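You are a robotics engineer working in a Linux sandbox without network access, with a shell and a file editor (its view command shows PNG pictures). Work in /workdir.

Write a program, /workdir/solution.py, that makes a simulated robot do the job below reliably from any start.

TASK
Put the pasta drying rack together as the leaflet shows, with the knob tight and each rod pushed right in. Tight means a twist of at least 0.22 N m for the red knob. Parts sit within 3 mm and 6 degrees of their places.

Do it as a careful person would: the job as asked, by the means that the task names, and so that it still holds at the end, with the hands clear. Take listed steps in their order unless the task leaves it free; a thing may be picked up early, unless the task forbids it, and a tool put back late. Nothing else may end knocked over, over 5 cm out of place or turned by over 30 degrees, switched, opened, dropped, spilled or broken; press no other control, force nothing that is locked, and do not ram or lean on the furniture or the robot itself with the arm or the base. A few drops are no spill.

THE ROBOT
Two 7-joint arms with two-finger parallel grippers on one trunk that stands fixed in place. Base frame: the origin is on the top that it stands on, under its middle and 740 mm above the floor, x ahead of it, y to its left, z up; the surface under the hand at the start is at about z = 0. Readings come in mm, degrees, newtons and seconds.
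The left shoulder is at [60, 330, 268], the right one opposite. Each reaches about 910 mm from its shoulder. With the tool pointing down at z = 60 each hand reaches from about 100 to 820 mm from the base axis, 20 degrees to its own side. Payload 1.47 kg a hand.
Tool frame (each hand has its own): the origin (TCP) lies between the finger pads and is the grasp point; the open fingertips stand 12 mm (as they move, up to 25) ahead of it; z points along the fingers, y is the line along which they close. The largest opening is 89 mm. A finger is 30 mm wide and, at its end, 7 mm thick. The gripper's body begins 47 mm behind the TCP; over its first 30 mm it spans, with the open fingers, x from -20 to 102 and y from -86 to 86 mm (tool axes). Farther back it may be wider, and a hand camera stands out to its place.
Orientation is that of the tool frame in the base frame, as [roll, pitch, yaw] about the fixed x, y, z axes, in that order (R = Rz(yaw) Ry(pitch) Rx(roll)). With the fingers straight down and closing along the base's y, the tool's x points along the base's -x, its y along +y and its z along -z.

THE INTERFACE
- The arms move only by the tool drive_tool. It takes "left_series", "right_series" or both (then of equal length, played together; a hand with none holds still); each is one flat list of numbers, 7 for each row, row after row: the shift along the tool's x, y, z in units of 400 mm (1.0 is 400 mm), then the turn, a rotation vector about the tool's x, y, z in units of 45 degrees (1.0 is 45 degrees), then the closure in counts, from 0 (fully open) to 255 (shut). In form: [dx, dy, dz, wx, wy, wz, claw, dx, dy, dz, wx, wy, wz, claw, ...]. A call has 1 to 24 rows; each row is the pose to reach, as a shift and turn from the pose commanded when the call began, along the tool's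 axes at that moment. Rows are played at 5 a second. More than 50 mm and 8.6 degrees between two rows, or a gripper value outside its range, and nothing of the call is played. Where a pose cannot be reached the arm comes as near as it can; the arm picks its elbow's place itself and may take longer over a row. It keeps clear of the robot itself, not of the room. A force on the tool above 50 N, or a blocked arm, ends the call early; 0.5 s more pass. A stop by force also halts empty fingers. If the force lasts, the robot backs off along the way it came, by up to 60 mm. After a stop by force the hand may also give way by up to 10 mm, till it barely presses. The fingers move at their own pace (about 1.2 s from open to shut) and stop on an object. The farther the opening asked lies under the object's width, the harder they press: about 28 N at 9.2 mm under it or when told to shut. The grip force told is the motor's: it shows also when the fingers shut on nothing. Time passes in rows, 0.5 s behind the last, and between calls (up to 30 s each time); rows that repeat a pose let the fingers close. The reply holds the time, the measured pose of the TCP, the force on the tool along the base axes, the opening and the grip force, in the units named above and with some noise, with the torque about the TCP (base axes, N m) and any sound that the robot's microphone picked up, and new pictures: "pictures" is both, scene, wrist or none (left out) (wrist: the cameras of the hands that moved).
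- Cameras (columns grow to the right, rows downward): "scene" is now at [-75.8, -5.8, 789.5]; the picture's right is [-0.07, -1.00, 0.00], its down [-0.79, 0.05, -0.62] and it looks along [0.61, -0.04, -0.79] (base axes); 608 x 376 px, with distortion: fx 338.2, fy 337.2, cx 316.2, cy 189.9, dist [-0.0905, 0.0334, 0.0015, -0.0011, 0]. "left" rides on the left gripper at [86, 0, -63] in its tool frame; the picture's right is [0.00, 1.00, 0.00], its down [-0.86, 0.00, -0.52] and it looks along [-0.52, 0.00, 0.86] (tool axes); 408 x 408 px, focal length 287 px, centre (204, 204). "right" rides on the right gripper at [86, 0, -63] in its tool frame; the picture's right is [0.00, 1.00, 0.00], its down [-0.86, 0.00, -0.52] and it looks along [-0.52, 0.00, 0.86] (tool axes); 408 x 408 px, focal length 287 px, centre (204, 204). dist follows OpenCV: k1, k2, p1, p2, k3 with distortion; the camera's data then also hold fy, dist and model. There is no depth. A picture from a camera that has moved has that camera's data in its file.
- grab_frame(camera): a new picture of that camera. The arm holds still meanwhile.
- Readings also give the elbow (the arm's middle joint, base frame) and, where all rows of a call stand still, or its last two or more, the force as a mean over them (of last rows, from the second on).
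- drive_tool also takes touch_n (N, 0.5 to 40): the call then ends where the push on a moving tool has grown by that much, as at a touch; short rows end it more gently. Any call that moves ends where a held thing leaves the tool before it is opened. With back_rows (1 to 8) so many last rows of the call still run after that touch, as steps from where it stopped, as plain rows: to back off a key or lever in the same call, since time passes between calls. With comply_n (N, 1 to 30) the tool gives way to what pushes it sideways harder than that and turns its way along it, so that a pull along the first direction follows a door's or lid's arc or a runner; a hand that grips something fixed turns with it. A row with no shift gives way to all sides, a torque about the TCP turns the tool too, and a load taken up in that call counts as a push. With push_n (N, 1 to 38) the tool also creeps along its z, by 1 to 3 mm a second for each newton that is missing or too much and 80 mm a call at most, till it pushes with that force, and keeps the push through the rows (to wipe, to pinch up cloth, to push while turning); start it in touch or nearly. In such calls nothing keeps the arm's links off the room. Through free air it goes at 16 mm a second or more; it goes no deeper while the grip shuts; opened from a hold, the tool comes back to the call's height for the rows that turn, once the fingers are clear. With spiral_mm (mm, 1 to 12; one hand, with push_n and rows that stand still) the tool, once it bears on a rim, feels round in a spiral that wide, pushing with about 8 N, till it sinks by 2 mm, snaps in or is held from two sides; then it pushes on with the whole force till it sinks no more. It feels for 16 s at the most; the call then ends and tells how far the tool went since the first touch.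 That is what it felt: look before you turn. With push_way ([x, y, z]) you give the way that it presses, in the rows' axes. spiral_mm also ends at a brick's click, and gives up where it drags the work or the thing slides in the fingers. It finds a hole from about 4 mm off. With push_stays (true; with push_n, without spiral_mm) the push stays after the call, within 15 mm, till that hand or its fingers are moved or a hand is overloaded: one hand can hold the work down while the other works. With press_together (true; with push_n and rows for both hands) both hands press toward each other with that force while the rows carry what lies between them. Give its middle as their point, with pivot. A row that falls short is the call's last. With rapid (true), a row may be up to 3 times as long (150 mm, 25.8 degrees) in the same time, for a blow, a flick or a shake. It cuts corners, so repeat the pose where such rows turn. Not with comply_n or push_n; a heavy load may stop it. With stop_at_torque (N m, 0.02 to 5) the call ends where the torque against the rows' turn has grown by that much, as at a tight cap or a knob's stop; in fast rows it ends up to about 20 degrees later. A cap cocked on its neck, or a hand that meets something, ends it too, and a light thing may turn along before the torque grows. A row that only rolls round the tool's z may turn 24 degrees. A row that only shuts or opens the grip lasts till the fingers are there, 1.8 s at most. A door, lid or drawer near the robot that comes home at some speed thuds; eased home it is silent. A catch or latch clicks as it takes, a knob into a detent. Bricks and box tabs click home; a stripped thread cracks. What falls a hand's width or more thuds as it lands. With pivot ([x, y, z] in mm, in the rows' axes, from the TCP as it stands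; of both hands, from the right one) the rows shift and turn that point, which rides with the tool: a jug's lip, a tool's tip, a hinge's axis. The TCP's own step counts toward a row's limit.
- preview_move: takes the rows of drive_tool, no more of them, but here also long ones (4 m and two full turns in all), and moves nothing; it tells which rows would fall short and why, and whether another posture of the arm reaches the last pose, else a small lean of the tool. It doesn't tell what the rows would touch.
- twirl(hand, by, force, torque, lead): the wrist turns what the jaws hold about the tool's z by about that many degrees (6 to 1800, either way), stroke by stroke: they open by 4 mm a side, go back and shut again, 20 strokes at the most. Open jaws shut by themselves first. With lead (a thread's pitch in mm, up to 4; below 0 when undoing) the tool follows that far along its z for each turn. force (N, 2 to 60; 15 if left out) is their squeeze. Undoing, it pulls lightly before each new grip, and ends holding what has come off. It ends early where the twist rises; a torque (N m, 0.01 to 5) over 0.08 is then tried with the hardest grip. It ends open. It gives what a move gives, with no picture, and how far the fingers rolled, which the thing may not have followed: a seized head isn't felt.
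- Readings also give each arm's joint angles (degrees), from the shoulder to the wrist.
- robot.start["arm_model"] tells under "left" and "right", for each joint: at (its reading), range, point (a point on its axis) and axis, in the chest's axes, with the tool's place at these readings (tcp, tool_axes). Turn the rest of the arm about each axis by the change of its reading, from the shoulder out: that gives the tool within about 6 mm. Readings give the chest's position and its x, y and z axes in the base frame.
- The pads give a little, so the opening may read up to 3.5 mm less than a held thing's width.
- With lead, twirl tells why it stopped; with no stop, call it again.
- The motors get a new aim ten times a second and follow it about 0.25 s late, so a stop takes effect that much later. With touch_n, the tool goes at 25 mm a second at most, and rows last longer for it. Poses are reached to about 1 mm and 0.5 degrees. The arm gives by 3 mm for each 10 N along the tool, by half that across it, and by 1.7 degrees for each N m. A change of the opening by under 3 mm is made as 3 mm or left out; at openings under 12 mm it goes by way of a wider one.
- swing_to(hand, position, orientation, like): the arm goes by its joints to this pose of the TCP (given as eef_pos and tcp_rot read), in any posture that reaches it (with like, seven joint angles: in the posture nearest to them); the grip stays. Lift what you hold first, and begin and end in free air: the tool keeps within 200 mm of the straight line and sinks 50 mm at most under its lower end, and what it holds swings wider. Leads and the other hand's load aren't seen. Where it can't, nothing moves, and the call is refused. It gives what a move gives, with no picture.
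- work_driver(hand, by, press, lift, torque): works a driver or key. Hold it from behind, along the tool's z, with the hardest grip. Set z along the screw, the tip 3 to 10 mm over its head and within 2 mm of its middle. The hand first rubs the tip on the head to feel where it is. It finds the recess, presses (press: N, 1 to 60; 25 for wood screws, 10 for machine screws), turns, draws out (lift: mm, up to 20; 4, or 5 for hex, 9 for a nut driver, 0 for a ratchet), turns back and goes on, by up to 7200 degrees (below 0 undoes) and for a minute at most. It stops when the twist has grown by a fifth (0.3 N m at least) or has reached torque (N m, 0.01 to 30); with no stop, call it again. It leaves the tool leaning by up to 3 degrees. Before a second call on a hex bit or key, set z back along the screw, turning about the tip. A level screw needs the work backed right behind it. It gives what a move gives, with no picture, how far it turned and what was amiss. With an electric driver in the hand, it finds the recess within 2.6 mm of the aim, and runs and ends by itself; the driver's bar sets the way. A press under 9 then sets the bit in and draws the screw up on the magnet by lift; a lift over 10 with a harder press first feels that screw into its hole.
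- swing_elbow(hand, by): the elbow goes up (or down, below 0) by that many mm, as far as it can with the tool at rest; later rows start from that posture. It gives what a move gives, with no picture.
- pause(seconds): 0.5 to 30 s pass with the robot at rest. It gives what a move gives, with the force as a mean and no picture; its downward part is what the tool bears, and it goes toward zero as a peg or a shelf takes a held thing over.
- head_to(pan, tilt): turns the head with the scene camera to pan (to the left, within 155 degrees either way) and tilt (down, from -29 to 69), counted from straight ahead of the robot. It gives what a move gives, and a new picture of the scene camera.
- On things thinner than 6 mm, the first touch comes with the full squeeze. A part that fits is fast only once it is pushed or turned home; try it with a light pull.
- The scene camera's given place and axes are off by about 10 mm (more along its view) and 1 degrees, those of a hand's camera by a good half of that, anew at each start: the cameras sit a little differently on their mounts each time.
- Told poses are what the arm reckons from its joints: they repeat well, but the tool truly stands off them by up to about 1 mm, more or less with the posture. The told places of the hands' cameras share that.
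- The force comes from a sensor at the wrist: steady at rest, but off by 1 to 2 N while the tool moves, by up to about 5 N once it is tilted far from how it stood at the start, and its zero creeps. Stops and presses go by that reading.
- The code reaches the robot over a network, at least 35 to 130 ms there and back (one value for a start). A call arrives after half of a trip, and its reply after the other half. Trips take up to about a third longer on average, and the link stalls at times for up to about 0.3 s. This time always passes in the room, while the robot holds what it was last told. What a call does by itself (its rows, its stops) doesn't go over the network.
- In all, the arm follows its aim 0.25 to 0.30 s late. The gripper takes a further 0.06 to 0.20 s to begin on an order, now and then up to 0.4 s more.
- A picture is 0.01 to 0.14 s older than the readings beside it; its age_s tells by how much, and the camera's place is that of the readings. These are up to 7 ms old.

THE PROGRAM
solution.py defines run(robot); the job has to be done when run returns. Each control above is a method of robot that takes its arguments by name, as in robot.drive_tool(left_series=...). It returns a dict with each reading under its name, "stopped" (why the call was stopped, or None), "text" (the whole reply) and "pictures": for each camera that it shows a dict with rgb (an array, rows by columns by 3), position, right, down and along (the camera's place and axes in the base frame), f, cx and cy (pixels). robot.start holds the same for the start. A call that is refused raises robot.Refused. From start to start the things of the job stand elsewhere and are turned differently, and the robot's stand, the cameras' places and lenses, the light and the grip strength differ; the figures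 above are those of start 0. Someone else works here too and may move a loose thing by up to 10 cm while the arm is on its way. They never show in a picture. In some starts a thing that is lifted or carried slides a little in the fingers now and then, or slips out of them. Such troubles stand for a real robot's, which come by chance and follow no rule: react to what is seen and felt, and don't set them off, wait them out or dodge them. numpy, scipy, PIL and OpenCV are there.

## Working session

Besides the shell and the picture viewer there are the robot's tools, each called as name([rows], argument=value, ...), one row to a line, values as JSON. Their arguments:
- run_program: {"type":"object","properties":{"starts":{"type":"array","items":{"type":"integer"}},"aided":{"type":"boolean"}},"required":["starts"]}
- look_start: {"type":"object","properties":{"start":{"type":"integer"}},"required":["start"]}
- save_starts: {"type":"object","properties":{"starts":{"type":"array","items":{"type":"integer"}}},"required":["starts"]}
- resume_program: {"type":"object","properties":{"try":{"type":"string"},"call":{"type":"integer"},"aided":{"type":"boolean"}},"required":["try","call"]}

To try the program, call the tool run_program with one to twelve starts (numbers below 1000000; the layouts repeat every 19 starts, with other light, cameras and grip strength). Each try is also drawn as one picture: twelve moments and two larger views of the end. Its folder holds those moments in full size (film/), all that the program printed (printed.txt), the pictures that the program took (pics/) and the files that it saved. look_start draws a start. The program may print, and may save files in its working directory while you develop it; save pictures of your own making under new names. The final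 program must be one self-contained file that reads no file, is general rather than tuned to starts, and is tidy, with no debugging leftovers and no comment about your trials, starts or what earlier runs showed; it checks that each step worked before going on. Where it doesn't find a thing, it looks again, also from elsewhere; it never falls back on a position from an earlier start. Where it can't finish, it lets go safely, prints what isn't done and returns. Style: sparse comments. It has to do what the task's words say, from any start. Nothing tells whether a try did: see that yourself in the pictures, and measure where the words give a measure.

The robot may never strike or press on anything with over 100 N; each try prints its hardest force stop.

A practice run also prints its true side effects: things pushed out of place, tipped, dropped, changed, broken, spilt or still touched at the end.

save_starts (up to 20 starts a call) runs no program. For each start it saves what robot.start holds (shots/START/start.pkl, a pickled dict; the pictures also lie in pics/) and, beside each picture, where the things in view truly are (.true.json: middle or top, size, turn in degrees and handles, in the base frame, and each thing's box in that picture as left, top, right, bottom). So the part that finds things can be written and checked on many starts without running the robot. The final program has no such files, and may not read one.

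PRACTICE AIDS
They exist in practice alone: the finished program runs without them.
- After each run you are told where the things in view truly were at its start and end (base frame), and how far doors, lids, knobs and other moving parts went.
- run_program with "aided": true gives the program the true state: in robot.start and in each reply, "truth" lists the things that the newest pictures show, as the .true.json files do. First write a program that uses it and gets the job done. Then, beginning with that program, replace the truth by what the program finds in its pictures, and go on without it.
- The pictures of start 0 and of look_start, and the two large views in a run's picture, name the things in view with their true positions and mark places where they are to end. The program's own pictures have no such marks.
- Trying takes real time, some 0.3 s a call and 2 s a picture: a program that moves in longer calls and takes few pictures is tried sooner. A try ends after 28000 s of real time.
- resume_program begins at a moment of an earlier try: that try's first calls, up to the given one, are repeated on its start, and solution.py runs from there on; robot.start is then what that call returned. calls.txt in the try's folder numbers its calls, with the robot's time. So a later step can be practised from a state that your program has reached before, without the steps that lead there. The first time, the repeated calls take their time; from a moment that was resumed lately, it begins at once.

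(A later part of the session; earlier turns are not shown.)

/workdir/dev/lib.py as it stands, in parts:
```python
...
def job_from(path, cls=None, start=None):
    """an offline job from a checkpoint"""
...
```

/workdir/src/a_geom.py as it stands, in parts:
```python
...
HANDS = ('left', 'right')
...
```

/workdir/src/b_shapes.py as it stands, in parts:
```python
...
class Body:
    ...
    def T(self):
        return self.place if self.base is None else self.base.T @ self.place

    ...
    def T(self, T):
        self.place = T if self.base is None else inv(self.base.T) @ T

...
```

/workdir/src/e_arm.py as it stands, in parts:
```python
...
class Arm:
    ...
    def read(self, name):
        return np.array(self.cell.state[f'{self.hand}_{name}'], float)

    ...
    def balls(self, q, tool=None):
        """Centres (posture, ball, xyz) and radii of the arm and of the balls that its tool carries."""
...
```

```bash
cd /workdir; cat dev/m_flip.py; cat dev/lg.py; cat dev/sum.sh; ls dev; ls runs | tail -14
```

```text
def _lay(job, part, angle):
    spot = apply(part.T, part.shape.middle)
    lying = [resting(part.shape, turn(EY, angle) @ spin, lift=4 if angle == 90 else 0)[0] for spin in spins(8)]
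    places = [upright(*spot[:2], floor_at(spot, job.trays), yaw) @ T for yaw in range(0, 360, 60) for T in lying]
    note('LAY', part.name, angle)
    job.put_down(job.take(job.either_arm(part), places, 45 * EZ), places); job.lose(part); job.recover()
_begin = begin; _flipped = set()
def begin(job, name):
    _begin(job, name)
    part = job.parts.get(name[12:])
    if part and part.name in ('pale hub', 'dark hub', 'knob') and part.name not in _flipped:
        _flipped.add(part.name)
        try:
            if not set(job.parts.values()) <= set(job.bodies): job.recover()
            _lay(job, part, 90); _lay(job, part, 180)
            note('LAID', part.name, part.T[:3, 2])
        except (Failed, job.robot.Refused): mishap_note(job)
_check = Handler.check_load
def _forced(self, arm, views):
    _check(self, arm, views)
    key = arm.load.name[:3]
    if key in ('rod', 'pos') and key not in _flipped:
        _flipped.add(key); note('FORCED withdraw', arm.load.name)
        self.withdraw(arm); note('  withdrawn', arm.T[:3, 3])
        raise self.put_back(arm)
Handler.check_load = _forced
"""lg.py run a b : short log"""
import sys,re,glob
d=glob.glob(f'/workdir/runs/{sys.argv[1]}')[0]; a,b=int(sys.argv[2]),int(sys.argv[3])
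txt=open(d+'/log.txt').read()
for m in re.finditer(r'^(\d+) (\w+) (\{.*?\}) v(\d+)\n(.*?)(?=^\d+ \w+ \{|\Z)',txt,re.S|re.M):
    n=int(m[1])
    if a<=n<=b:
        f=dict(re.findall(r'^([\w ,]+): (.*)$',m[5],re.M))
        c=lambda k:f.get(k,'').replace(' ','')
        print(n,m[2][:6],m[3][:28] if m[2]!='swing_to' else m[3][9:16],'t',f.get('t'),'L',c('left_eef_pos'),c('left_contact_force'),c('left_width'),'R',c('right_eef_pos'),c('right_contact_force'),c('right_width'),'|',f.get('stopped','')[:60],f.get('heard',''))
#!/bin/bash
# sum.sh NNN : mishaps and final numbers of a batch
for d in /workdir/runs/$1_*; do echo "== ${d##*_} dabs $(grep -c 'dab at' $d/notes.txt) refused $(grep -c REFUSED $d/notes.txt) $(grep final $d/notes.txt | tail -1 | sed 's/.*final//; s/  */ /g' | cut -c1-130)"; grep "MISHAP\|find \|touched\|wide\|Traceback" $d/notes.txt | sed 's/stopped.*measured one/left the tool/; s/is not where it should be/lost/' | cut -c1-130; done
_a.py
armfit.py
audit.py
base.py
build.py
cache
carry.py
depth.py
dry.py
eng.py
finds.py
knobyaw.py
knobyaw2.py
knobyaw3.py
leaf.pkl
lg.py
lib.py
lint.py
m1.py
m2.py
m3.py
m4.py
m5.py
m6.py
m7.py
m_flip.py
measure.py
mkcp.py
ov.py
rec.py
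replay.py
rodtrace.py
rt2.py
sheet.py
show.py
slips.py
sum.sh
swivel.py
swivel2.py
t1.py
t107.py
t2.py
t_bore.py
t_bore2.py
t_cal.py
t_cal2.py
t_cal3.py
t_cams.py
t_clear.py
t_col.py
t_dbg.py
t_fall.py
t_find.py
t_flip.py
t_flip2.py
t_grip.py
t_grip2.py
t_grip3.py
t_leaf.py
t_load.py
t_meas.py
t_ref.py
t_ref2.py
t_ref3.py
t_ref4.py
t_ref5.py
t_rods.py
t_row.py
t_str.py
t_survey.py
t_sw.py
t_sw2.py
t_tint.py
t_tray.py
t_ways.py
t_wide.py
t_yaw.py
x_twist.py
yawtrace.py
059_start129
059_start130
059_start131
059_start165
060_start19
060_start20
060_start23
060_start24
060_start27
060_start30
060_start33
060_start36
060_start40
060_start51
```

```bash
cd /workdir; for s in 23 27 30; do echo "== $s"; grep -n -A14 "FORCED withdraw post" runs/060_start$s/notes.txt | cut -c1-190; done; ls runs/060_start27; cat dev/show.py | head -40
```

```text
== 23
44:[108 v38] FORCED withdraw post
45-[113 v40]    0.73/0.73/448: notc 0.75 arch 0.72 [-2.09  0.86 -0.13  0.17  0.16 -0.31]
46-[113 v40]   withdrawn [492.5 -62.7 391.2]
47-[115 v41]  width 16.0 in hand 0.62 0.57 [ 5.24 -0.9   6.1   0.8   2.47 -0.41]
48-[117 v41]  put down [-0.43  0.51 -3.63 -0.43  0.18 -0.22]
49-[119 v41] MISHAP Failed('the post is not where it should be') | None | _forced < line_up < lower_on < fit_part < build
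50-[119 v41] == 3 fitting the post t=296 real=690 cpu=123 rss=278
51-[123 v43]    0.77/0.77/455: notc 0.80 arch 0.74 [ 0.44 -0.28 -0.06 -0.01  0.03  0.11]
52-[129 v45] find post at [ 464.21 -360.81    0.  ] 0.85 [ 464.55 -492.21   57.4 ] [ 0.    0.98 -0.17]
53-[133 v47]  closely 0.86 [ 0.2   0.48  0.31  0.02  0.75 -0.14]
54-[136 v48] take post: right cost 7.2 w15.2 tilt 20 seen 0.74 [-0.04 -0.44 -0.7   0.28 -0.56  0.15]
55-[139 v49]  between the fingers 0.69 [-0.12  0.23 -0.13  0.08 -0.59  0.07]
56-[142 v50]  width 16.0 in hand 0.59 0.55 [ 0.28 -0.32  0.4  -0.66  0.09  0.58]
57-[143 v50]  carried to [ 465.7 -238.9   93.2]
58-[147 v50]  watch (180, 240, 30, 180) blur 0.36
== 27
41:[100 v34] FORCED withdraw post
42-[105 v36]    0.84/0.84/473: notc 0.85 arch 0.83 [-0.28 -0.15  0.02  0.12  0.11 -0.  ]
43-[105 v36]   withdrawn [ 490.9 -100.9  392.6]
44-[107 v37]  width 16.0 in hand 0.76 0.71 [ 7.61  2.15  7.85 -0.8   3.19 -0.09]
45-[109 v37]  put down [ 1.64 -0.4  -2.38 -0.98 -0.07  0.43]
46-[111 v37] MISHAP Failed('the post is not where it should be') | None | _forced < line_up < lower_on < fit_part < build
47-[111 v37] == 3 fitting the post t=244 real=535 cpu=87 rss=258
48-[115 v39]    0.83/0.83/460: notc 0.82 arch 0.85 [ 0.1  -0.09  0.05  0.   -0.02  0.02]
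49-[120 v41] find post at [ 465.02 -361.13    0.  ] 0.83 [ 464.79 -492.92   56.59] [-0.01  0.99 -0.17]
50-[124 v43]  closely 0.82 [ 0.14  0.64  0.09  0.03 -0.06  0.02]
51-[127 v44] take post: right cost 9.3 w15.2 tilt 0 seen 0.78 [-0.2   0.01 -0.22  0.13 -0.61  0.08]
52-[130 v45]  between the fingers 0.69 [ 0.78 -0.49 -0.36  0.19 -0.7   0.31]
53-[133 v46]  width 16.0 in hand 0.65 0.60 [-0.34  1.44  4.17 -0.17  1.45 -0.41]
54-[134 v46]  carried to [ 462.5 -285.5   94.5]
55-[138 v46]  watch (180, 260, 30, 180) blur 0.62
== 30
42:[100 v34] FORCED withdraw post
43-[107 v36]    0.80/0.80/454: notc 0.81 arch 0.79 [-1.19 -0.15 -0.18 -0.11  0.21 -0.16]
44-[107 v36]   withdrawn [500.6 108.9 388.6]
45-[110 v37]  width 16.1 in hand 0.72 0.67 [ 0.04  0.26  0.05 -0.38 -0.02  0.15]
46-[112 v37]  put down [-0.81 -0.33  0.46 -0.08  0.02 -0.28]
47-[114 v37] MISHAP Failed('the post is not where it should be') | None | _forced < line_up < lower_on < fit_part < build
48-[114 v37] == 3 fitting the post t=260 real=554 cpu=101 rss=253
49-[118 v39]    0.83/0.83/454: notc 0.83 arch 0.82 [-0.17 -0.07 -0.19  0.01 -0.03  0.11]
50-[122 v41] find post at [ 463.78 -161.64    0.  ] 0.79 [ 463.34 -295.79   35.22] [ 0.  1. -0.]
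51-[126 v43]  closely 0.80 [-0.04  0.03 -0.16  0.03  2.23 -0.03]
52-[129 v44] take post: right cost 6.0 w15.2 tilt 25 seen 0.70 [-0.04 -0.78  0.28 -0.16  1.8  -0.06]
53-[132 v45]  between the fingers 0.66 [ 0.47  1.26 -0.58  0.5   2.39  0.17]
54-[135 v46]  width 16.1 in hand 0.69 0.65 [ 0.24 -0.15  0.03 -1.35  0.25  0.67]
55-[136 v46]  carried to [462.9 -67.4 102.6]
56-[140 v46]  watch (180, 240, 70, 0) blur 0.42
calls.txt
cp_00.pkl
cp_01.pkl
cp_02.pkl
cp_03.pkl
cp_04.pkl
cp_05.pkl
cp_06.pkl
cp_07.pkl
cp_08.pkl
cp_09.pkl
cp_10.pkl
cp_11.pkl
cp_12.pkl
cp_m111.pkl
cp_m166.pkl
cp_m218.pkl
cp_m267.pkl
cp_m310.pkl
cp_m359.pkl
cp_m457.pkl
film
film.png
log.txt
notes.txt
pics
printed.txt
solution.py
swings.pkl
v000.pkl
v001.pkl
v002.pkl
v003.pkl
v004.pkl
v005.pkl
v006.pkl
v007.pkl
v008.pkl
v009.pkl
v010.pkl
v011.pkl
v012.pkl
v013.pkl
v014.pkl
v015.pkl
v016.pkl
v017.pkl
v018.pkl
v019.pkl
v020.pkl
v021.pkl
v022.pkl
v023.pkl
v024.pkl
v025.pkl
v026.pkl
v027.pkl
v028.pkl
v029.pkl
v030.pkl
v031.pkl
v032.pkl
v033.pkl
v034.pkl
v035.pkl
v036.pkl
v037.pkl
v038.pkl
v039.pkl
v040.pkl
v041.pkl
v042.pkl
v043.pkl
v044.pkl
v045.pkl
v046.pkl
v047.pkl
v048.pkl
v049.pkl
v050.pkl
v051.pkl
v052.pkl
v053.pkl
v054.pkl
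v055.pkl
v056.pkl
v057.pkl
v058.pkl
v059.pkl
v060.pkl
v061.pkl
v062.pkl
v063.pkl
v064.pkl
v065.pkl
v066.pkl
v067.pkl
v068.pkl
v069.pkl
v070.pkl
v071.pkl
v072.pkl
v073.pkl
v074.pkl
v075.pkl
v076.pkl
v077.pkl
v078.pkl
v079.pkl
v080.pkl
v081.pkl
v082.pkl
v083.pkl
v084.pkl
v085.pkl
v086.pkl
v087.pkl
v088.pkl
v089.pkl
v090.pkl
v091.pkl
v092.pkl
v093.pkl
v094.pkl
v095.pkl
v096.pkl
v097.pkl
v098.pkl
v099.pkl
v100.pkl
v101.pkl
v102.pkl
v103.pkl
v104.pkl
v105.pkl
v106.pkl
v107.pkl
v108.pkl
v109.pkl
v110.pkl
v111.pkl
v112.pkl
v113.pkl
v114.pkl
v115.pkl
v116.pkl
v117.pkl
v118.pkl
v119.pkl
v120.pkl
v121.pkl
v122.pkl
v123.pkl
v124.pkl
v125.pkl
v126.pkl
v127.pkl
v128.pkl
v129.pkl
v130.pkl
v131.pkl
v132.pkl
v133.pkl
v134.pkl
v135.pkl
v136.pkl
v137.pkl
v138.pkl
v139.pkl
v140.pkl
v141.pkl
v142.pkl
v143.pkl
v144.pkl
v145.pkl
v146.pkl
v147.pkl
v148.pkl
v149.pkl
v150.pkl
v151.pkl
v152.pkl
v153.pkl
v154.pkl
v155.pkl
v156.pkl
v157.pkl
v158.pkl
v159.pkl
v160.pkl
v161.pkl
v162.pkl
v163.pkl
v164.pkl
v165.pkl
v166.pkl
v167.pkl
v168.pkl
"""show.py run cols n1 n2 ... : recorded views with the believed bodies painted on"""
from lib import *
d = sys.argv[1]; d = d if d.startswith('/') else glob.glob(f'/workdir/runs/{d}')[0]
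cols = int(sys.argv[2]); ns = [int(a) for a in sys.argv[3:]]
cell, vs = load(d, ns)
parts = {p.name: p for p in make_parts()}
ims = []
for v in sorted(vs, key=lambda v: ns.index(v.number)):
    bs = []
    for name, T, hand in v.rec['bodies']:
        if name in parts:
            b = Body(name, parts[name].shape, T); b.hand = hand; bs.append(b)
    im = paint(v, bs if not os.environ.get('RAW') else [], bs, sc=float(os.environ.get('SC', 1.5)))
    cv2.putText(im, f'v{v.number} {v.hand}', (5, 18), 0, 0.6, (0, 0, 255), 2); ims.append(im)
    if os.environ.get('TR'):
        for t in v.rec['state'].get('truth', []):
            if os.environ['TR'] in t['name']: print(v.number, t['name'], t['centre'], t.get('turn'), {k: x for k, x in t.items() if k not in ('name', 'centre', 'turn', 'box', 'size')})
mosaic(ims, cols)
```

```bash
cd /workdir/dev; sed -n 50,100p ../runs/060_start30/notes.txt | cut -c1-170; OMP_NUM_THREADS=1 SC=1 python3 show.py 060_start30 4 30 37 40 41 44 45
```

```text
[122 v41] find post at [ 463.78 -161.64    0.  ] 0.79 [ 463.34 -295.79   35.22] [ 0.  1. -0.]
[126 v43]  closely 0.80 [-0.04  0.03 -0.16  0.03  2.23 -0.03]
[129 v44] take post: right cost 6.0 w15.2 tilt 25 seen 0.70 [-0.04 -0.78  0.28 -0.16  1.8  -0.06]
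[132 v45]  between the fingers 0.66 [ 0.47  1.26 -0.58  0.5   2.39  0.17]
[135 v46]  width 16.1 in hand 0.69 0.65 [ 0.24 -0.15  0.03 -1.35  0.25  0.67]
[136 v46]  carried to [462.9 -67.4 102.6]
[140 v46]  watch (180, 240, 70, 0) blur 0.42
[145 v47]  watch (180, 300, 70, 0) blur 0.18
[147 v49]  width 16.1 in hand 0.67 0.62 [ 0.15 -0.76 -0.57 -0.71 -0.27  0.49]
[147 v49]    0.76/0.76/468: notc 0.77 arch 0.75 post 0.63 [ 0.95  0.15  0.47 -0.02  0.05 -0.15] [-0.5   0.29  0.5  -0.69  0.    0.23]
[150 v51]  width 16.1 in hand 0.72 0.67 [-0.09 -0.49 -0.08  1.26  0.22 -0.52]
[150 v51]    0.76/0.76/454: notc 0.78 arch 0.74 post 0.68 [ 0.07 -0.21 -0.01  0.   -0.02 -0.02] [ 0.05  0.23  0.21  0.08  0.02 -0.08]
[157 v51]  down False [-0.14 -1.05  0.44 -0.36  0.01  0.02] [ 1.2 -1.2  6.1]
[161 v53]    0.73/0.73/278: notc 0.79 arch 0.68 post 0.69 [-0.07 -0.69 -0.02  0.01 -0.07 -0.11] [-0.59 -0.05  0.37  0.31  0.22 -1.14]
[161 v53]  off [ -0.82   0.09   0.4    0.64  -0.01 178.97]
[161 v53] == 4 fitting the pale hub t=367 real=828 cpu=154 rss=253
[161 v53] LAY pale hub 90
[164 v54] take pale hub: right cost 4.5 w34 tilt 29 seen 0.84 [ 0.11  0.15  0.15 -0.21 -0.02 -1.06]
[167 v55]  between the fingers 0.80 [ 0.42  0.03  0.17  0.13  0.13 -0.07]
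[170 v56]  width 33.7 in hand 0.81 0.77 [ 0.22  1.16  0.02 -0.21 -0.03  0.92]
[171 v56]  carried to [484.6 -47.2 142.3]
[174 v57]  width 33.7 in hand 0.84 0.79 [-0.04  0.19  0.1  -0.02  0.03  0.03]
[176 v57]  put down [ 0.05  0.68  6.64  0.05 -0.13  0.14]
[181 v58]    ! swing_to heard: thud
[182 v59]    0.63/0.71/723: notc 0.78 arch 0.76 post 0.65 [-0.04  0.79 -0.44 -0.4  -0.4   1.55]
[186 v61] find pale hub at [ 552.52 -340.07    0.  ] 0.00
[190 v63] find pale hub at [630.34 -95.08   0.17] 0.00
[194 v65] find pale hub at [619.92 204.74   0.23] 0.00
[198 v67] find pale hub at [ 639.71 -364.92    0.11] 0.00
[203 v69] find pale hub at [610.55 474.57   0.3 ] 0.00
[207 v71] find pale hub at [ 430.46 -102.02   -0.03] 0.00
[213 v73] find pale hub at [420.05 197.8    0.04] 0.00
[217 v75] find pale hub at [ 439.83 -371.86   -0.09] 0.00
[221 v77] find pale hub at [410.67 467.63   0.1 ] 0.00
[221 v77] MISHAP Failed('the pale hub was not found') | None | find_again < find_part < recover < _lay < begin
[225 v79]    0.73/0.73/724: notc 0.79 arch 0.77 post 0.67 [-1.02  4.27 -0.27 -0.17  0.1   0.12]
[229 v81] find pale hub at [ 552.52 -340.07    0.  ] 0.00
[233 v83] find pale hub at [630.34 -95.08   0.17] 0.00
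[237 v85] find pale hub at [619.92 204.74   0.23] 0.00
[241 v87] find pale hub at [ 639.71 -364.92    0.11] 0.00
[246 v89] find pale hub at [610.55 474.57   0.3 ] 0.00
[250 v91] find pale hub at [ 430.46 -102.02   -0.03] 0.00
[256 v93] find pale hub at [420.05 197.8    0.04] 0.00
[260 v95] find pale hub at [ 439.83 -371.86   -0.09] 0.00
[264 v97] find pale hub at [410.67 467.63   0.1 ] 0.00
[264 v97] MISHAP Failed('the pale hub was not found') | None | find_again < find_part < recover < build
[264 v97] == 4 fitting the pale hub t=770 real=1632 cpu=382 rss=310
[268 v99]    0.74/0.74/731: notc 0.81 arch 0.78 post 0.68 [-0.72  0.85  0.2   0.13  0.11  0.05]
[272 v101] find pale hub at [ 552.52 -340.07    0.  ] 0.00
[276 v103] find pale hub at [630.34 -95.08   0.17] 0.00
[280 v105] find pale hub at [619.92 204.74   0.23] 0.00
```

View /workdir/runs/060_start30/film.png

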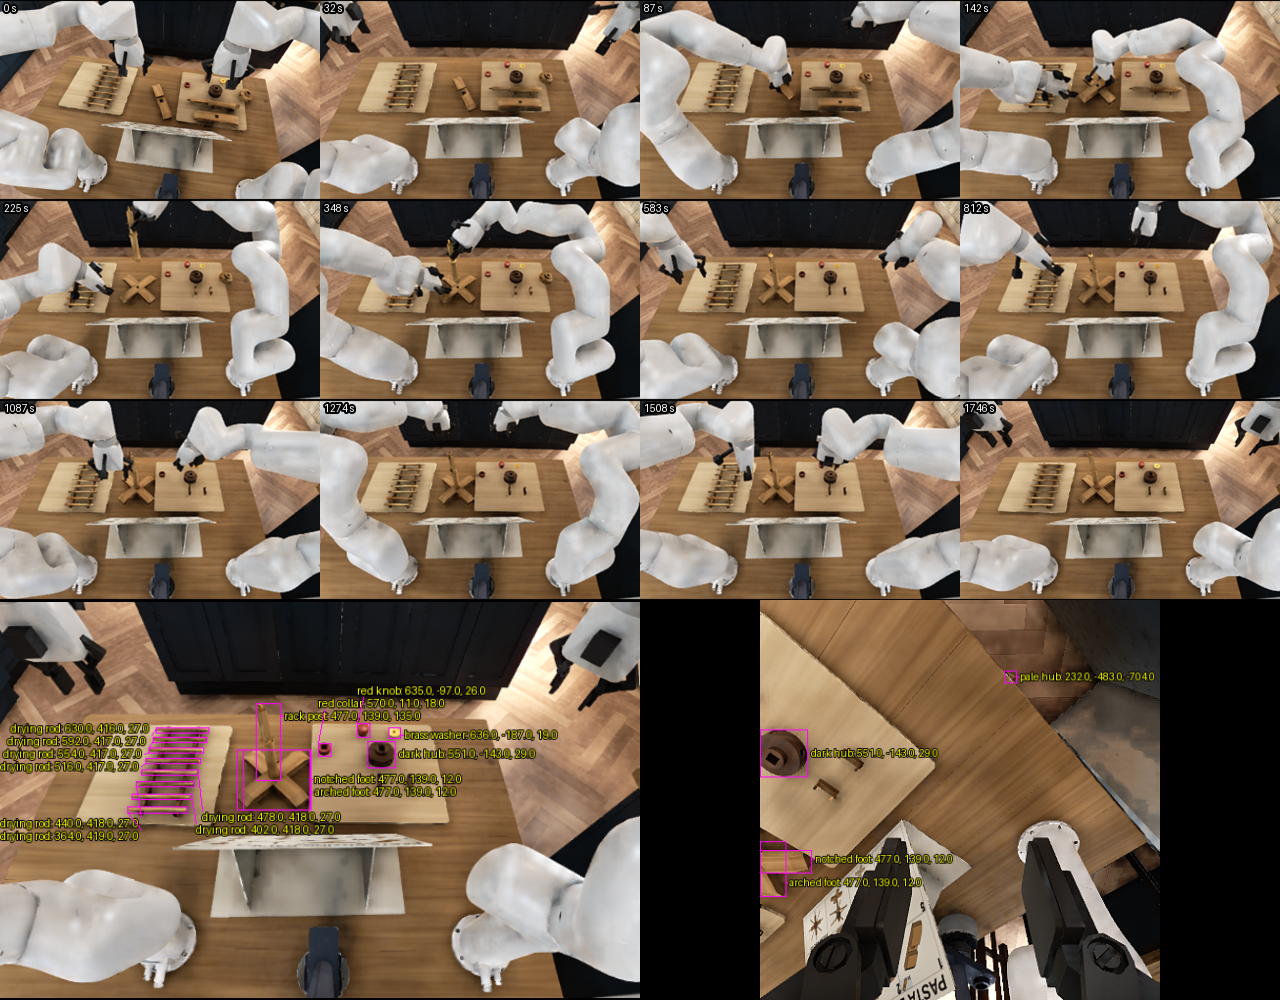

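```bash
cd /workdir/dev; python3 lg.py 060_start30 160 183 | cut -c1-220; OMP_NUM_THREADS=1 SC=1 python3 show.py 060_start30 4 54 56 57 58 59 60 61 62
```

```text
160 grab_f {'camera': 'right'} t None L    R    |  
161 grab_f {'camera': 'left'} t None L    R    |  
162 drive_ {} t 373.4 L [446.2,187.4,94.9] [0.0,-0.6,0.5] 88.9 R [517.2,94.3,217.5] [1.3,-0.2,3.0] 56.1 |  
163 swing_ 'right' t 377.0 L [446.2,187.4,94.9] [-0.1,-0.4,0.6] 88.9 R [581.6,-365.4,120.1] [0.9,0.3,1.6] 56.1 |  
164 grab_f {'camera': 'right'} t None L    R    |  
165 drive_ {} t 378.2 L [446.2,187.5,94.9] [0.1,-0.3,0.6] 88.9 R [574.0,-361.6,104.5] [0.8,0.3,1.4] 56.1 |  
166 drive_ {'touch_n': 5} t 381.6 L [446.2,187.4,94.9] [-0.1,-0.2,0.6] 88.9 R [553.8,-351.2,62.2] [0.9,0.3,1.3] 56.1 |  
167 grab_f {'camera': 'right'} t None L    R    |  
168 drive_ {} t 383.4 L [446.2,187.4,94.9] [0.0,-0.4,0.5] 88.9 R [554.0,-351.1,62.5] [1.0,0.5,1.6] 33.7 |  
169 drive_ {} t 385.1 L [446.2,187.4,94.9] [0.0,-0.3,0.5] 88.9 R [554.1,-351.1,102.9] [0.9,0.1,0.6] 33.7 |  
170 grab_f {'camera': 'right'} t None L    R    |  
171 drive_ {} t 389.0 L [446.2,187.4,94.9] [0.1,-0.5,0.6] 88.9 R [484.6,-47.2,142.3] [1.1,0.2,0.9] 33.7 |  
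172 swing_ 'right' t 415.6 L [446.3,187.3,94.9] [-0.1,-0.3,0.6] 88.9 R [474.7,-177.8,147.2] [1.3,0.2,1.5] 33.7 |  
173 swing_ 'right' t 418.5 L [446.2,187.5,94.9] [0.1,-0.4,0.5] 88.9 R [535.2,-371.7,86.2] [-0.7,0.1,1.2] 33.7 |  
174 grab_f {'camera': 'right'} t None L    R    |  
175 drive_ {'touch_n': 5} t 421.1 L [446.2,187.4,94.9] [-0.2,-0.3,0.3] 88.9 R [534.8,-371.3,52.4] [-0.8,0.1,1.2] 33.7 |  
176 drive_ {'touch_n': 3} t 422.8 L [446.2,187.4,94.9] [-0.3,-0.4,0.4] 88.9 R [535.0,-371.2,47.5] [-0.8,0.1,2.2] 33.7 |  
177 drive_ {} t 424.1 L [446.2,187.4,94.9] [-0.3,-0.4,0.7] 88.9 R [535.0,-371.2,47.4] [-0.9,0.0,1.7] 47.5 |  
178 drive_ {'touch_n': 8} t 426.8 L [446.2,187.4,94.9] [-0.1,-0.5,0.5] 88.9 R [517.3,-413.7,67.4] [-0.8,0.0,1.9] 47.5 |  
179 swing_ 'left', t 429.4 L [372.1,250.4,310.5] [-0.3,-0.5,0.6] 88.9 R [517.3,-413.8,67.4] [-0.8,0.0,1.9] 47.5 |  
180 grab_f {'camera': 'left'} t None L    R    |  
181 swing_ 'right' t 435.6 L [372.1,250.0,310.2] [-0.1,-0.3,0.4] 88.9 R [429.2,-16.2,310.5] [-0.3,0.7,0.7] 47.5 |  thud
182 grab_f {'camera': 'right'} t None L    R    |  
183 swing_ 'right' t 438.8 L [372.1,250.1,310.2] [-0.2,-0.4,0.4] 88.9 R [513.8,-351.0,231.0] [0.7,0.3,0.9] 47.5 |  
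```

View /tmp/s.png

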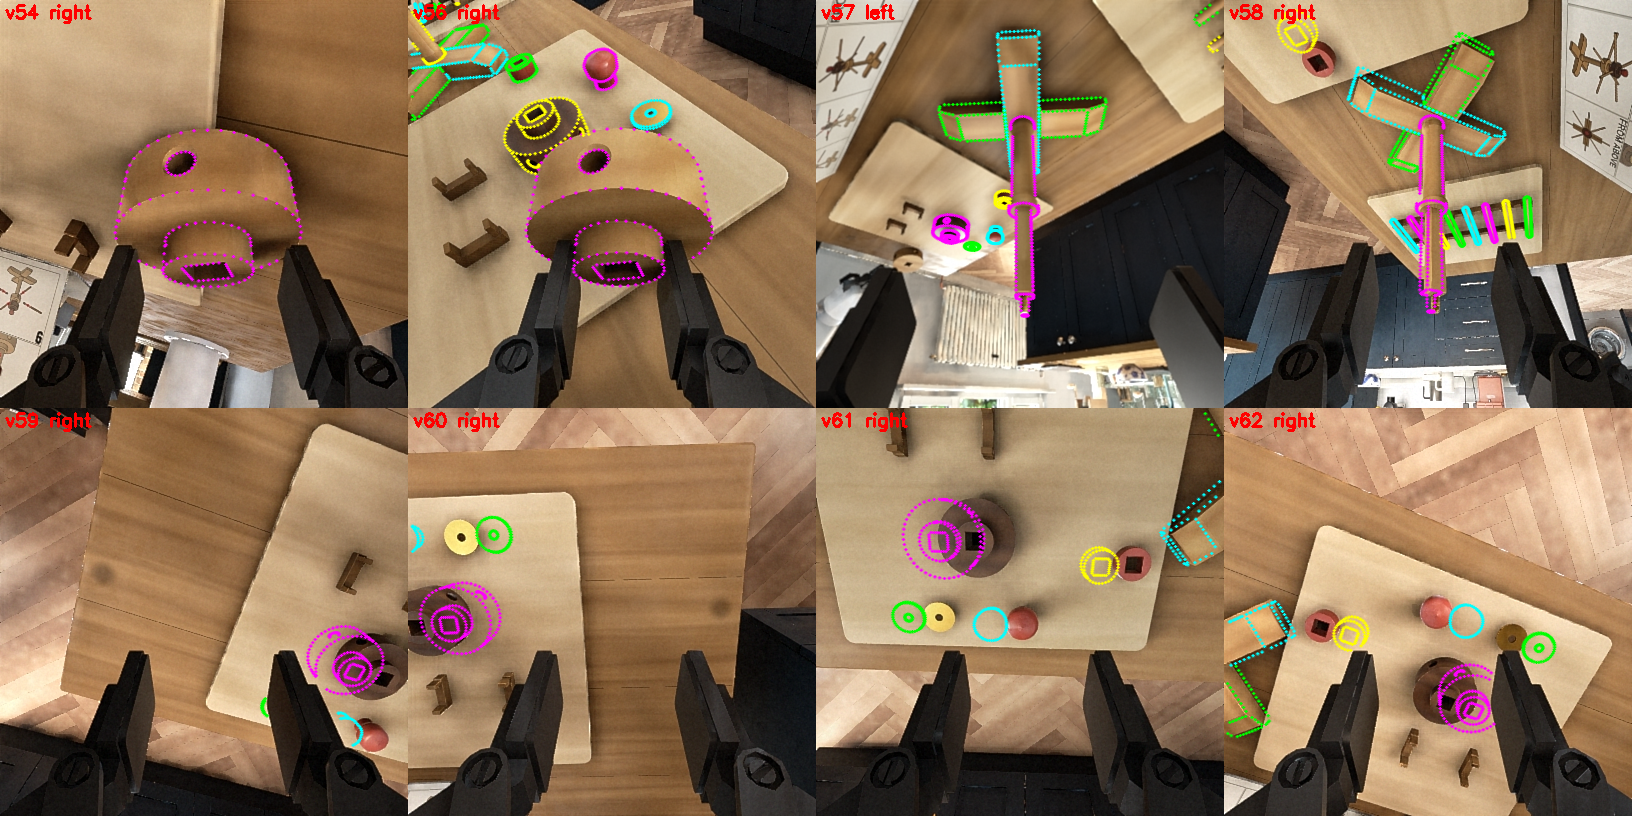

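```bash
cd /workdir/dev; cat lib.py | head -60; cat audit.py | head -60
```

```text
"""from lib import *  : loads all of src into this namespace, with helpers for offline work"""
import glob, pickle, sys, json, time, os
for _f in sorted(glob.glob('/workdir/src/[a-y]_*.py')):
    exec(compile(open(_f).read(), _f, 'exec'))
np.set_printoptions(precision=2, suppress=True, linewidth=200)
note = print
class FakeRobot:
    class Refused(Exception): pass
    def __init__(s, start): s.start = start
def shot(i): return pickle.load(open(f'/workdir/shots/{i}/start.pkl', 'rb'))
def truth(i):
    seen = {}
    for c in ['scene', 'left', 'right']:
        for t in json.load(open(f'/workdir/shots/{i}/pics/000_{c}.true.json'))['things']: seen[(t['name'], tuple(t['centre']))] = t
    return list(seen.values())
def paint(view, bodies, scenery=(), sc=2, camera=None):
    im = cv2.resize(np.ascontiguousarray(view.rgb[..., ::-1]), None, fx=sc, fy=sc, interpolation=cv2.INTER_CUBIC)
    for k, b in enumerate(bodies):
        P = view.edges(b, scenery, camera)[0]
        for p in (view.project(P, camera)[0] + .5) * sc - .5: cv2.circle(im, tuple(np.round(p * 8).astype(int)), 8, [(0, 255, 0), (255, 255, 0), (255, 0, 255), (0, 255, 255)][k % 4], -1, cv2.LINE_AA, 3)
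    return im
def mosaic(ims, cols, out='/tmp/s.png'):
    h = max(i.shape[0] for i in ims); w = max(i.shape[1] for i in ims)
    W = np.zeros(((len(ims) + cols - 1) // cols * h, cols * w, 3), np.uint8)
    for k, im in enumerate(ims): W[k // cols * h:k // cols * h + im.shape[0], k % cols * w:k % cols * w + im.shape[1]] = im
    cv2.imwrite(out, W)
def rundir(i):
    return sorted(d for d in glob.glob(f'/workdir/runs/00[678]_start{i}'))[-1]
def load(d, numbers=None, cell=None, start=None):
    """views recorded in a run folder"""
    out = []
    for f in sorted(glob.glob(d + '/v*.pkl')):
        n = int(f[-7:-4])
        if numbers is not None and n not in numbers: continue
        r = pickle.load(open(f, 'rb'))
        if cell is None:
            cell = Cell(FakeRobot(shot(int(d.split('start')[-1].split('_')[0].strip('/')) % 19) if start is None else start))
        cell.state.update(r['state']); cell.mounts.update(r['mounts'])
        v = cell.view(r['picture'], r['hand']); v.rec = r; v.number = n; out.append(v)
    return cell, out
def bgr(v): return np.ascontiguousarray(v.rgb[..., ::-1])
def run_truth(vs):
    seen = {}
    for v in vs:
        for t in v.rec['state'].get('truth', []): seen[(t['name'], tuple(t['centre']))] = t
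    return list(seen.values())
def survey_data(i):
    c,vs=load(rundir(i)); m,T=pickle.load(open(f'/workdir/dev/cache/cal{i}.pkl','rb'))
    c.mounts.update(m)
    for v in vs[1:]: v.camera=v.tools[v.hand]@m[v.hand]
    return c,vs,T
def ortho(v,xs,ys,z):
    P=np.dstack([*np.meshgrid(xs,ys,indexing='ij'),np.full((len(xs),len(ys)),z)])
    uv,ins=v.project(P)
    return cv2.remap(bgr(v),uv.astype(np.float32),None,cv2.INTER_CUBIC)*ins[...,None].astype(np.uint8)
def job_from(path, cls=None, start=None):
    """an offline job from a checkpoint"""
    ns = globals()
    if 'restore' not in ns:
        src = open('/workdir/dev/rec.py').read()
"""audit.py glob: swings whose modelled clearance dips"""
from lib import *
import re
for d in sorted(g for a in sys.argv[1:] for g in glob.glob('/workdir/runs/' + a)):
    job = job_from(f'{d}/cp_01.pkl'); prev = None; loaded = None; N = len(glob.glob(d + '/v*.pkl')); count = 0; first = pickle.load(open(f'{d}/cp_01.pkl', 'rb'))['calls']
    fixed = [b for b in job.bodies if b not in job.parts.values()]
    for m in re.finditer(r'^(\d+) (\w+) (\{.*?\}) v(\d+)\n(.*?)(?=^\d+ \w+ \{|\Z)', open(d + '/log.txt').read(), re.S | re.M):
        f = dict(re.findall(r'^([\w ,]+): (.*)$', m[5], re.M))
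        if 't' not in f: continue
        qs = {h: np.array(eval(f[h + '_joint angles'])) for h in HANDS}
        if m[2] == 'swing_to' and int(m[1]) > first:
            h = eval(m[3])['hand']; arm = job.arms[h]; n = int(m[4]) - 1
            holding = float(f[h + '_finger_force']) > 10 and float(f[h + '_width']) > 3
            for n in (n, min(n + 1, N - 1)):
                bodies = pickle.load(open(f'{d}/v{n:03d}.pkl', 'rb'))['bodies']
                if any(hand == h for _, _, hand in bodies) == holding: break
            job.bodies = list(fixed)
            for name, T, hand in bodies:
                if name in job.parts: p = job.parts[name]; p.hand = hand; p.base = None; p.T = T; job.bodies.append(p)
            c = arm.room(floor=TRAY_Z)(np.linspace(prev[h], qs[h], 24)); count += 1
            if c.min() < 6 and (c.min() < min(c[0], c[-1]) - 4 or c.min() < -3): print(d[-11:], m[1], h, 'v', m[4], 'held' if holding else '', f'{c[0]:.0f} {c.min():.0f} {c[-1]:.0f}', flush=True)
        for h in HANDS:
            for k in ('_joint angles', '_eef_pos', '_tcp_rot', '_width'): job.state[h + k] = eval(f[h + k])
        prev = qs
    print(d[-11:], 'swings', count, flush=True)
```

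```bash
cd /workdir/dev; cat > t_sw3.py <<'E'
from lib import *
import re
def rows(d):
    for m in re.finditer(r'^(\d+) (\w+) (\{.*?\}) v(\d+)\n(.*?)(?=^\d+ \w+ \{|\Z)', open(d + '/log.txt').read(), re.S | re.M):
        f = dict(re.findall(r'^([\w ,]+): (.*)$', m[5], re.M))
        if 't' in f: yield int(m[1]), m[2], m[3], int(m[4]), f
for s in sys.argv[1:]:
    d = '/workdir/runs/' + s
    job = job_from(f'{d}/cp_01.pkl'); prev = None
    tray = job.trays
    print(s, [t.T[:3,3] for t in tray])
    for n, name, args, v, f in rows(d):
        qs = {h: np.array(eval(f[h + '_joint angles'])) for h in HANDS}
        if prev and name == 'swing_to':
            h = eval(args)['hand']; arm = job.arms[h]
            c, r = arm.balls(np.linspace(prev[h], qs[h], 40))
            low = c[..., 2] - r
            if low.min() < 14:
                i, k = np.unravel_index(low.argmin(), low.shape)
                print(n, h, 'low', low.min().round(1), 'at step', i, 'ball', k - len(arm.chain.balls), c[i, k], 'start', low[0].min().round(1), 'end', low[-1].min().round(1))
        for h in HANDS:
            for k in ('_joint angles', '_eef_pos', '_tcp_rot', '_width'): job.state[h + k] = eval(f[h + k])
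        prev = qs
E
OMP_NUM_THREADS=1 python3 t_sw3.py 060_start30 060_start23 060_start27; grep -n "TRAY_Z" ../src/b_shapes.py ../src/a_geom.py | head -4
```

```text
060_start30 [array([497.57, 457.88,  -0.23]), array([ 513.13, -159.89,   -0.54])]
060_start23 [array([500.92, 252.63,   0.19]), array([ 513.74, -360.6 ,   -1.16])]
060_start27 [array([509.19, 203.9 ,  -0.65]), array([ 513.34, -360.11,   -0.53])]
../src/b_shapes.py:3:TRAY_Z, TRAY_HALF = 10.0, (165.0, 175.0)
../src/b_shapes.py:221:    s.box((-46, 46), (ROD_ROW[0], ROD_ROW[-1]), (TRAY_Z, 11))
../src/b_shapes.py:229:        s.line((k * x, 12 - y, TRAY_Z), (k * x, y - 12, TRAY_Z), 1.0, 12)
../src/b_shapes.py:230:        s.line((12 - x, k * y, TRAY_Z), (x - 12, k * y, TRAY_Z), 1.0, 12)
```

```bash
cd /workdir/runs; cat 060_start30/printed.txt | head -5; for d in 05[0-9]_* 04[0-9]_* 060_*; do [ -f $d/notes.txt ] || continue; n=$(grep -c "MISHAP.*| take <" $d/notes.txt); [ $n -gt 0 ] && echo "$d $n: $(grep "MISHAP.*| take <" $d/notes.txt | sed "s/ MISHAP Failed('the//; s/ is not.*//; s/ cannot.*/!/" | tr '\n' ' ' | cut -c1-150)"; done
```

```text
Stopped, because the pale hub was not found. Not done: fitting the pale hub, fitting the collar, fitting the dark hub, fitting the washer, fitting the knob, tightening the knob, finding the bores, putting in rod 1, putting in rod 2, putting in rod 3, putting in rod 4, putting in rod 5, putting in rod 6, putting in rod 7, putting in rod 8, making sure that all rods are right in.
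058_start111 1: [194 v60] dark hub 
058_start114 1: [233 v75] dark hub 
058_start115 1: [425 v136] rod 4 
059_start107 1: [41 v16] notched foot 
059_start121 1: [125 v41] pale hub 
059_start125 1: [193 v60] dark hub 
059_start131 2: [235 v78] washer [282 v94] knob 
059_start165 6: [321 v95] knob! [325 v97] knob! [329 v99] knob! [333 v101] knob! [337 v103] knob! [341 v105] knob! 
040_start51 4: [754 v11] rod 7 [773 v18] rod 7 [793 v25] rod 7 [813 v32] rod 7 
043_start57 1: [116 v39] pale hub 
047_start73 1: [39 v16] notched foot 
047_start89 1: [366 v107] rod 8 
048_start82 1: [373 v142] pale hub 
049_start108 1: [217 v68] dark hub 
049_start93 1: [38 v15] notched foot 
060_start19 6: [391 v129] collar! [395 v131] collar! [399 v133] collar! [403 v135] collar! [407 v137] collar! [411 v139] collar! 
060_start20 2: [86 v30] post [516 v160] knob 
060_start23 7: [181 v58] pale hub [233 v75] collar [296 v103] collar! [301 v105] collar! [305 v107] collar! [309 v109] collar! [313 v111] collar! 
060_start24 2: [191 v63] pale hub! [453 v140] knob! 
060_start27 5: [166 v54] pale hub [218 v70] collar [267 v86] dark hub [310 v102] washer [359 v118] knob 
060_start30 1: [376 v148] pale hub 
060_start33 2: [183 v62] pale hub! [405 v131] knob 
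060_start36 1: [72 v26] arched foot 
060_start51 8: [194 v61] pale hub! [194 v61] pale hub! [198 v63] pale hub! [202 v65] pale hub! [206 v67] pale hub! [210 v69] pale hub! [214 v71] pale hub! [218 v73] 
```

```bash
cd /workdir/runs; grep "find \|MISHAP\|take " 059_start131/notes.txt | head -14 | cut -c1-150; for s in 23 27; do echo == $s; grep "find \|MISHAP\|take " 060_start$s/notes.txt | head -14 | cut -c1-150; done; cd ../dev; OMP_NUM_THREADS=1 SC=1 python3 show.py 060_start27 4 37 38 39 40 41 42 43 44 45 46 47 48
```

```text
[36 v16] find pale hub at [ 620.79 -108.29   -0.47] 0.00
[40 v18] find pale hub at [609.69 191.5   -0.37] 0.00
[44 v20] find pale hub at [ 630.78 -378.11   -0.56] 0.80 [ 552.95 -434.65    8.97] [ 0. -0.  1.]
[52 v24] find knob at [ 620.79 -108.29   -0.47] 0.70 [ 655.2  -275.69    6.94] [0. 0. 1.]
[59 v27] take notched foot: right cost 4.3 w44 tilt 0 seen 0.72 [ 2.64 -0.84  0.56 -0.16 -0.67  0.04]
[75 v32] take arched foot: right cost 3.5 w44 tilt 1 seen 0.83 [ 2.37 -2.06 -0.29  0.04 -0.08  0.03]
[103 v41] take post: right cost 1.8 w15.2 tilt 36 seen 0.65 [ 4.02  0.57 -4.19  2.05  1.13  0.5 ]
[140 v51] take pale hub: right cost 3.0 w34 tilt 0 seen 0.74 [ 1.49  1.02  0.59  0.03 -0.05  1.06]
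[176 v60] take collar: right cost 4.0 w34 tilt 14 seen 0.86 [ 1.01  0.32 -0.38 -0.78  0.12  0.75]
[204 v69] take dark hub: right cost 2.5 w34 tilt 0 seen 0.80 [ 1.98 -0.76  0.18 -0.42 -0.1  -1.86]
[235 v78] take washer: right cost 9.6 w34 tilt 1 seen 0.50 [-3.09  5.21  0.81  0.74 -0.01 -0.03]
[235 v78] MISHAP Failed('the washer is not where it should be') | None | take < lower_on < fit_part < build
[243 v82] find washer at [ 637.79 -367.74    0.  ] 0.87 [ 638.8  -370.02   13.87] [0. 0. 1.]
[250 v85] take washer: right cost 4.7 w34 tilt 1 seen 0.73 [ 0.67 -0.66  0.46 -0.75 -0.25  0.04]
== 23
[35 v16] find knob at [ 614.77 -252.91   -1.05] 0.85 [ 634.74 -296.04    8.21] [-0.02  0.01  1.  ]
[42 v19] take notched foot: right cost 2.8 w44 tilt 0 seen 0.78 [ 0.68  0.97 -0.25  0.   -0.49  0.09]
[59 v24] take arched foot: right cost 3.0 w44 tilt 1 seen 0.83 [ 1.43  0.11 -0.04 -0.01 -0.11  0.03]
[88 v33] take post: right cost 1.7 w15.2 tilt 35 seen 0.72 [ 1.38  0.58 -0.81  0.39 -1.12  0.19]
[119 v41] MISHAP Failed('the post is not where it should be') | None | _forced < line_up < lower_on < fit_part < build
[129 v45] find post at [ 464.21 -360.81    0.  ] 0.85 [ 464.55 -492.21   57.4 ] [ 0.    0.98 -0.17]
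[136 v48] take post: right cost 7.2 w15.2 tilt 20 seen 0.74 [-0.04 -0.44 -0.7   0.28 -0.56  0.15]
[181 v58] take pale hub: right cost 5.5 w34 tilt 12 seen 0.08 [-0.22  1.4  -0.16  0.29 -0.    0.19]
[181 v58] MISHAP Failed('the pale hub is not where it should be') | None | take < _lay < begin
[190 v62] find pale hub at [ 581.91 -546.34    0.  ] 0.89 [ 581.51 -614.93    6.95] [ 0.01 -0.21  0.98]
[198 v65] take pale hub: right cost 4.4 w34 tilt 13 seen 0.91 [-0.39  0.02  0.37 -0.12 -0.11  0.2 ]
[233 v75] take collar: right cost 2.8 w34 tilt 1 seen 0.10 [-3.83 -0.13  0.35  0.04 -0.44  0.33]
[233 v75] MISHAP Failed('the collar is not where it should be') | None | take < lower_on < fit_part < build
[241 v79] find collar at [ 519.91 -188.4     0.  ] 0.00
== 27
[34 v15] take notched foot: right cost 2.9 w44 tilt 0 seen 0.85 [ 0.22  0.03  0.15 -0.04 -0.02  0.08]
[51 v20] take arched foot: right cost 2.6 w44 tilt 1 seen 0.85 [ 1.05  0.41 -0.24 -0.15 -0.14  0.06]
[80 v29] take post: right cost 1.8 w15.2 tilt 35 seen 0.73 [1.58 1.   0.07 0.25 0.11 0.21]
[111 v37] MISHAP Failed('the post is not where it should be') | None | _forced < line_up < lower_on < fit_part < build
[120 v41] find post at [ 465.02 -361.13    0.  ] 0.83 [ 464.79 -492.92   56.59] [-0.01  0.99 -0.17]
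[127 v44] take post: right cost 9.3 w15.2 tilt 0 seen 0.78 [-0.2   0.01 -0.22  0.13 -0.61  0.08]
[166 v54] take pale hub: right cost 5.7 w34 tilt 12 seen 0.11 [-0.7  -2.42  0.37 -0.08 -0.08  0.12]
[166 v54] MISHAP Failed('the pale hub is not where it should be') | None | take < _lay < begin
[177 v58] find pale hub at [ 555.45 -547.59    0.  ] 0.89 [ 556.75 -610.87    8.42] [ 0.03 -0.23  0.97]
[188 v61] take pale hub: right cost 2.6 w34 tilt 14 seen 0.85 [-0.12  0.22  0.57  0.08 -0.18  0.6 ]
[218 v70] take collar: right cost 2.1 w34 tilt 1 seen 0.10 [-2.45  0.78  0.19 -0.13 -0.02  0.37]
[218 v70] MISHAP Failed('the collar is not where it should be') | None | take < lower_on < fit_part < build
[226 v74] find collar at [ 554.97 -208.97    0.  ] 0.90 [ 519.39 -280.35    8.62] [ 0.01 -0.02  1.  ]
[233 v77] take collar: right cost 2.8 w34 tilt 1 seen 0.87 [-0.54 -0.42 -0.04 -0.29  0.11 -0.18]
```

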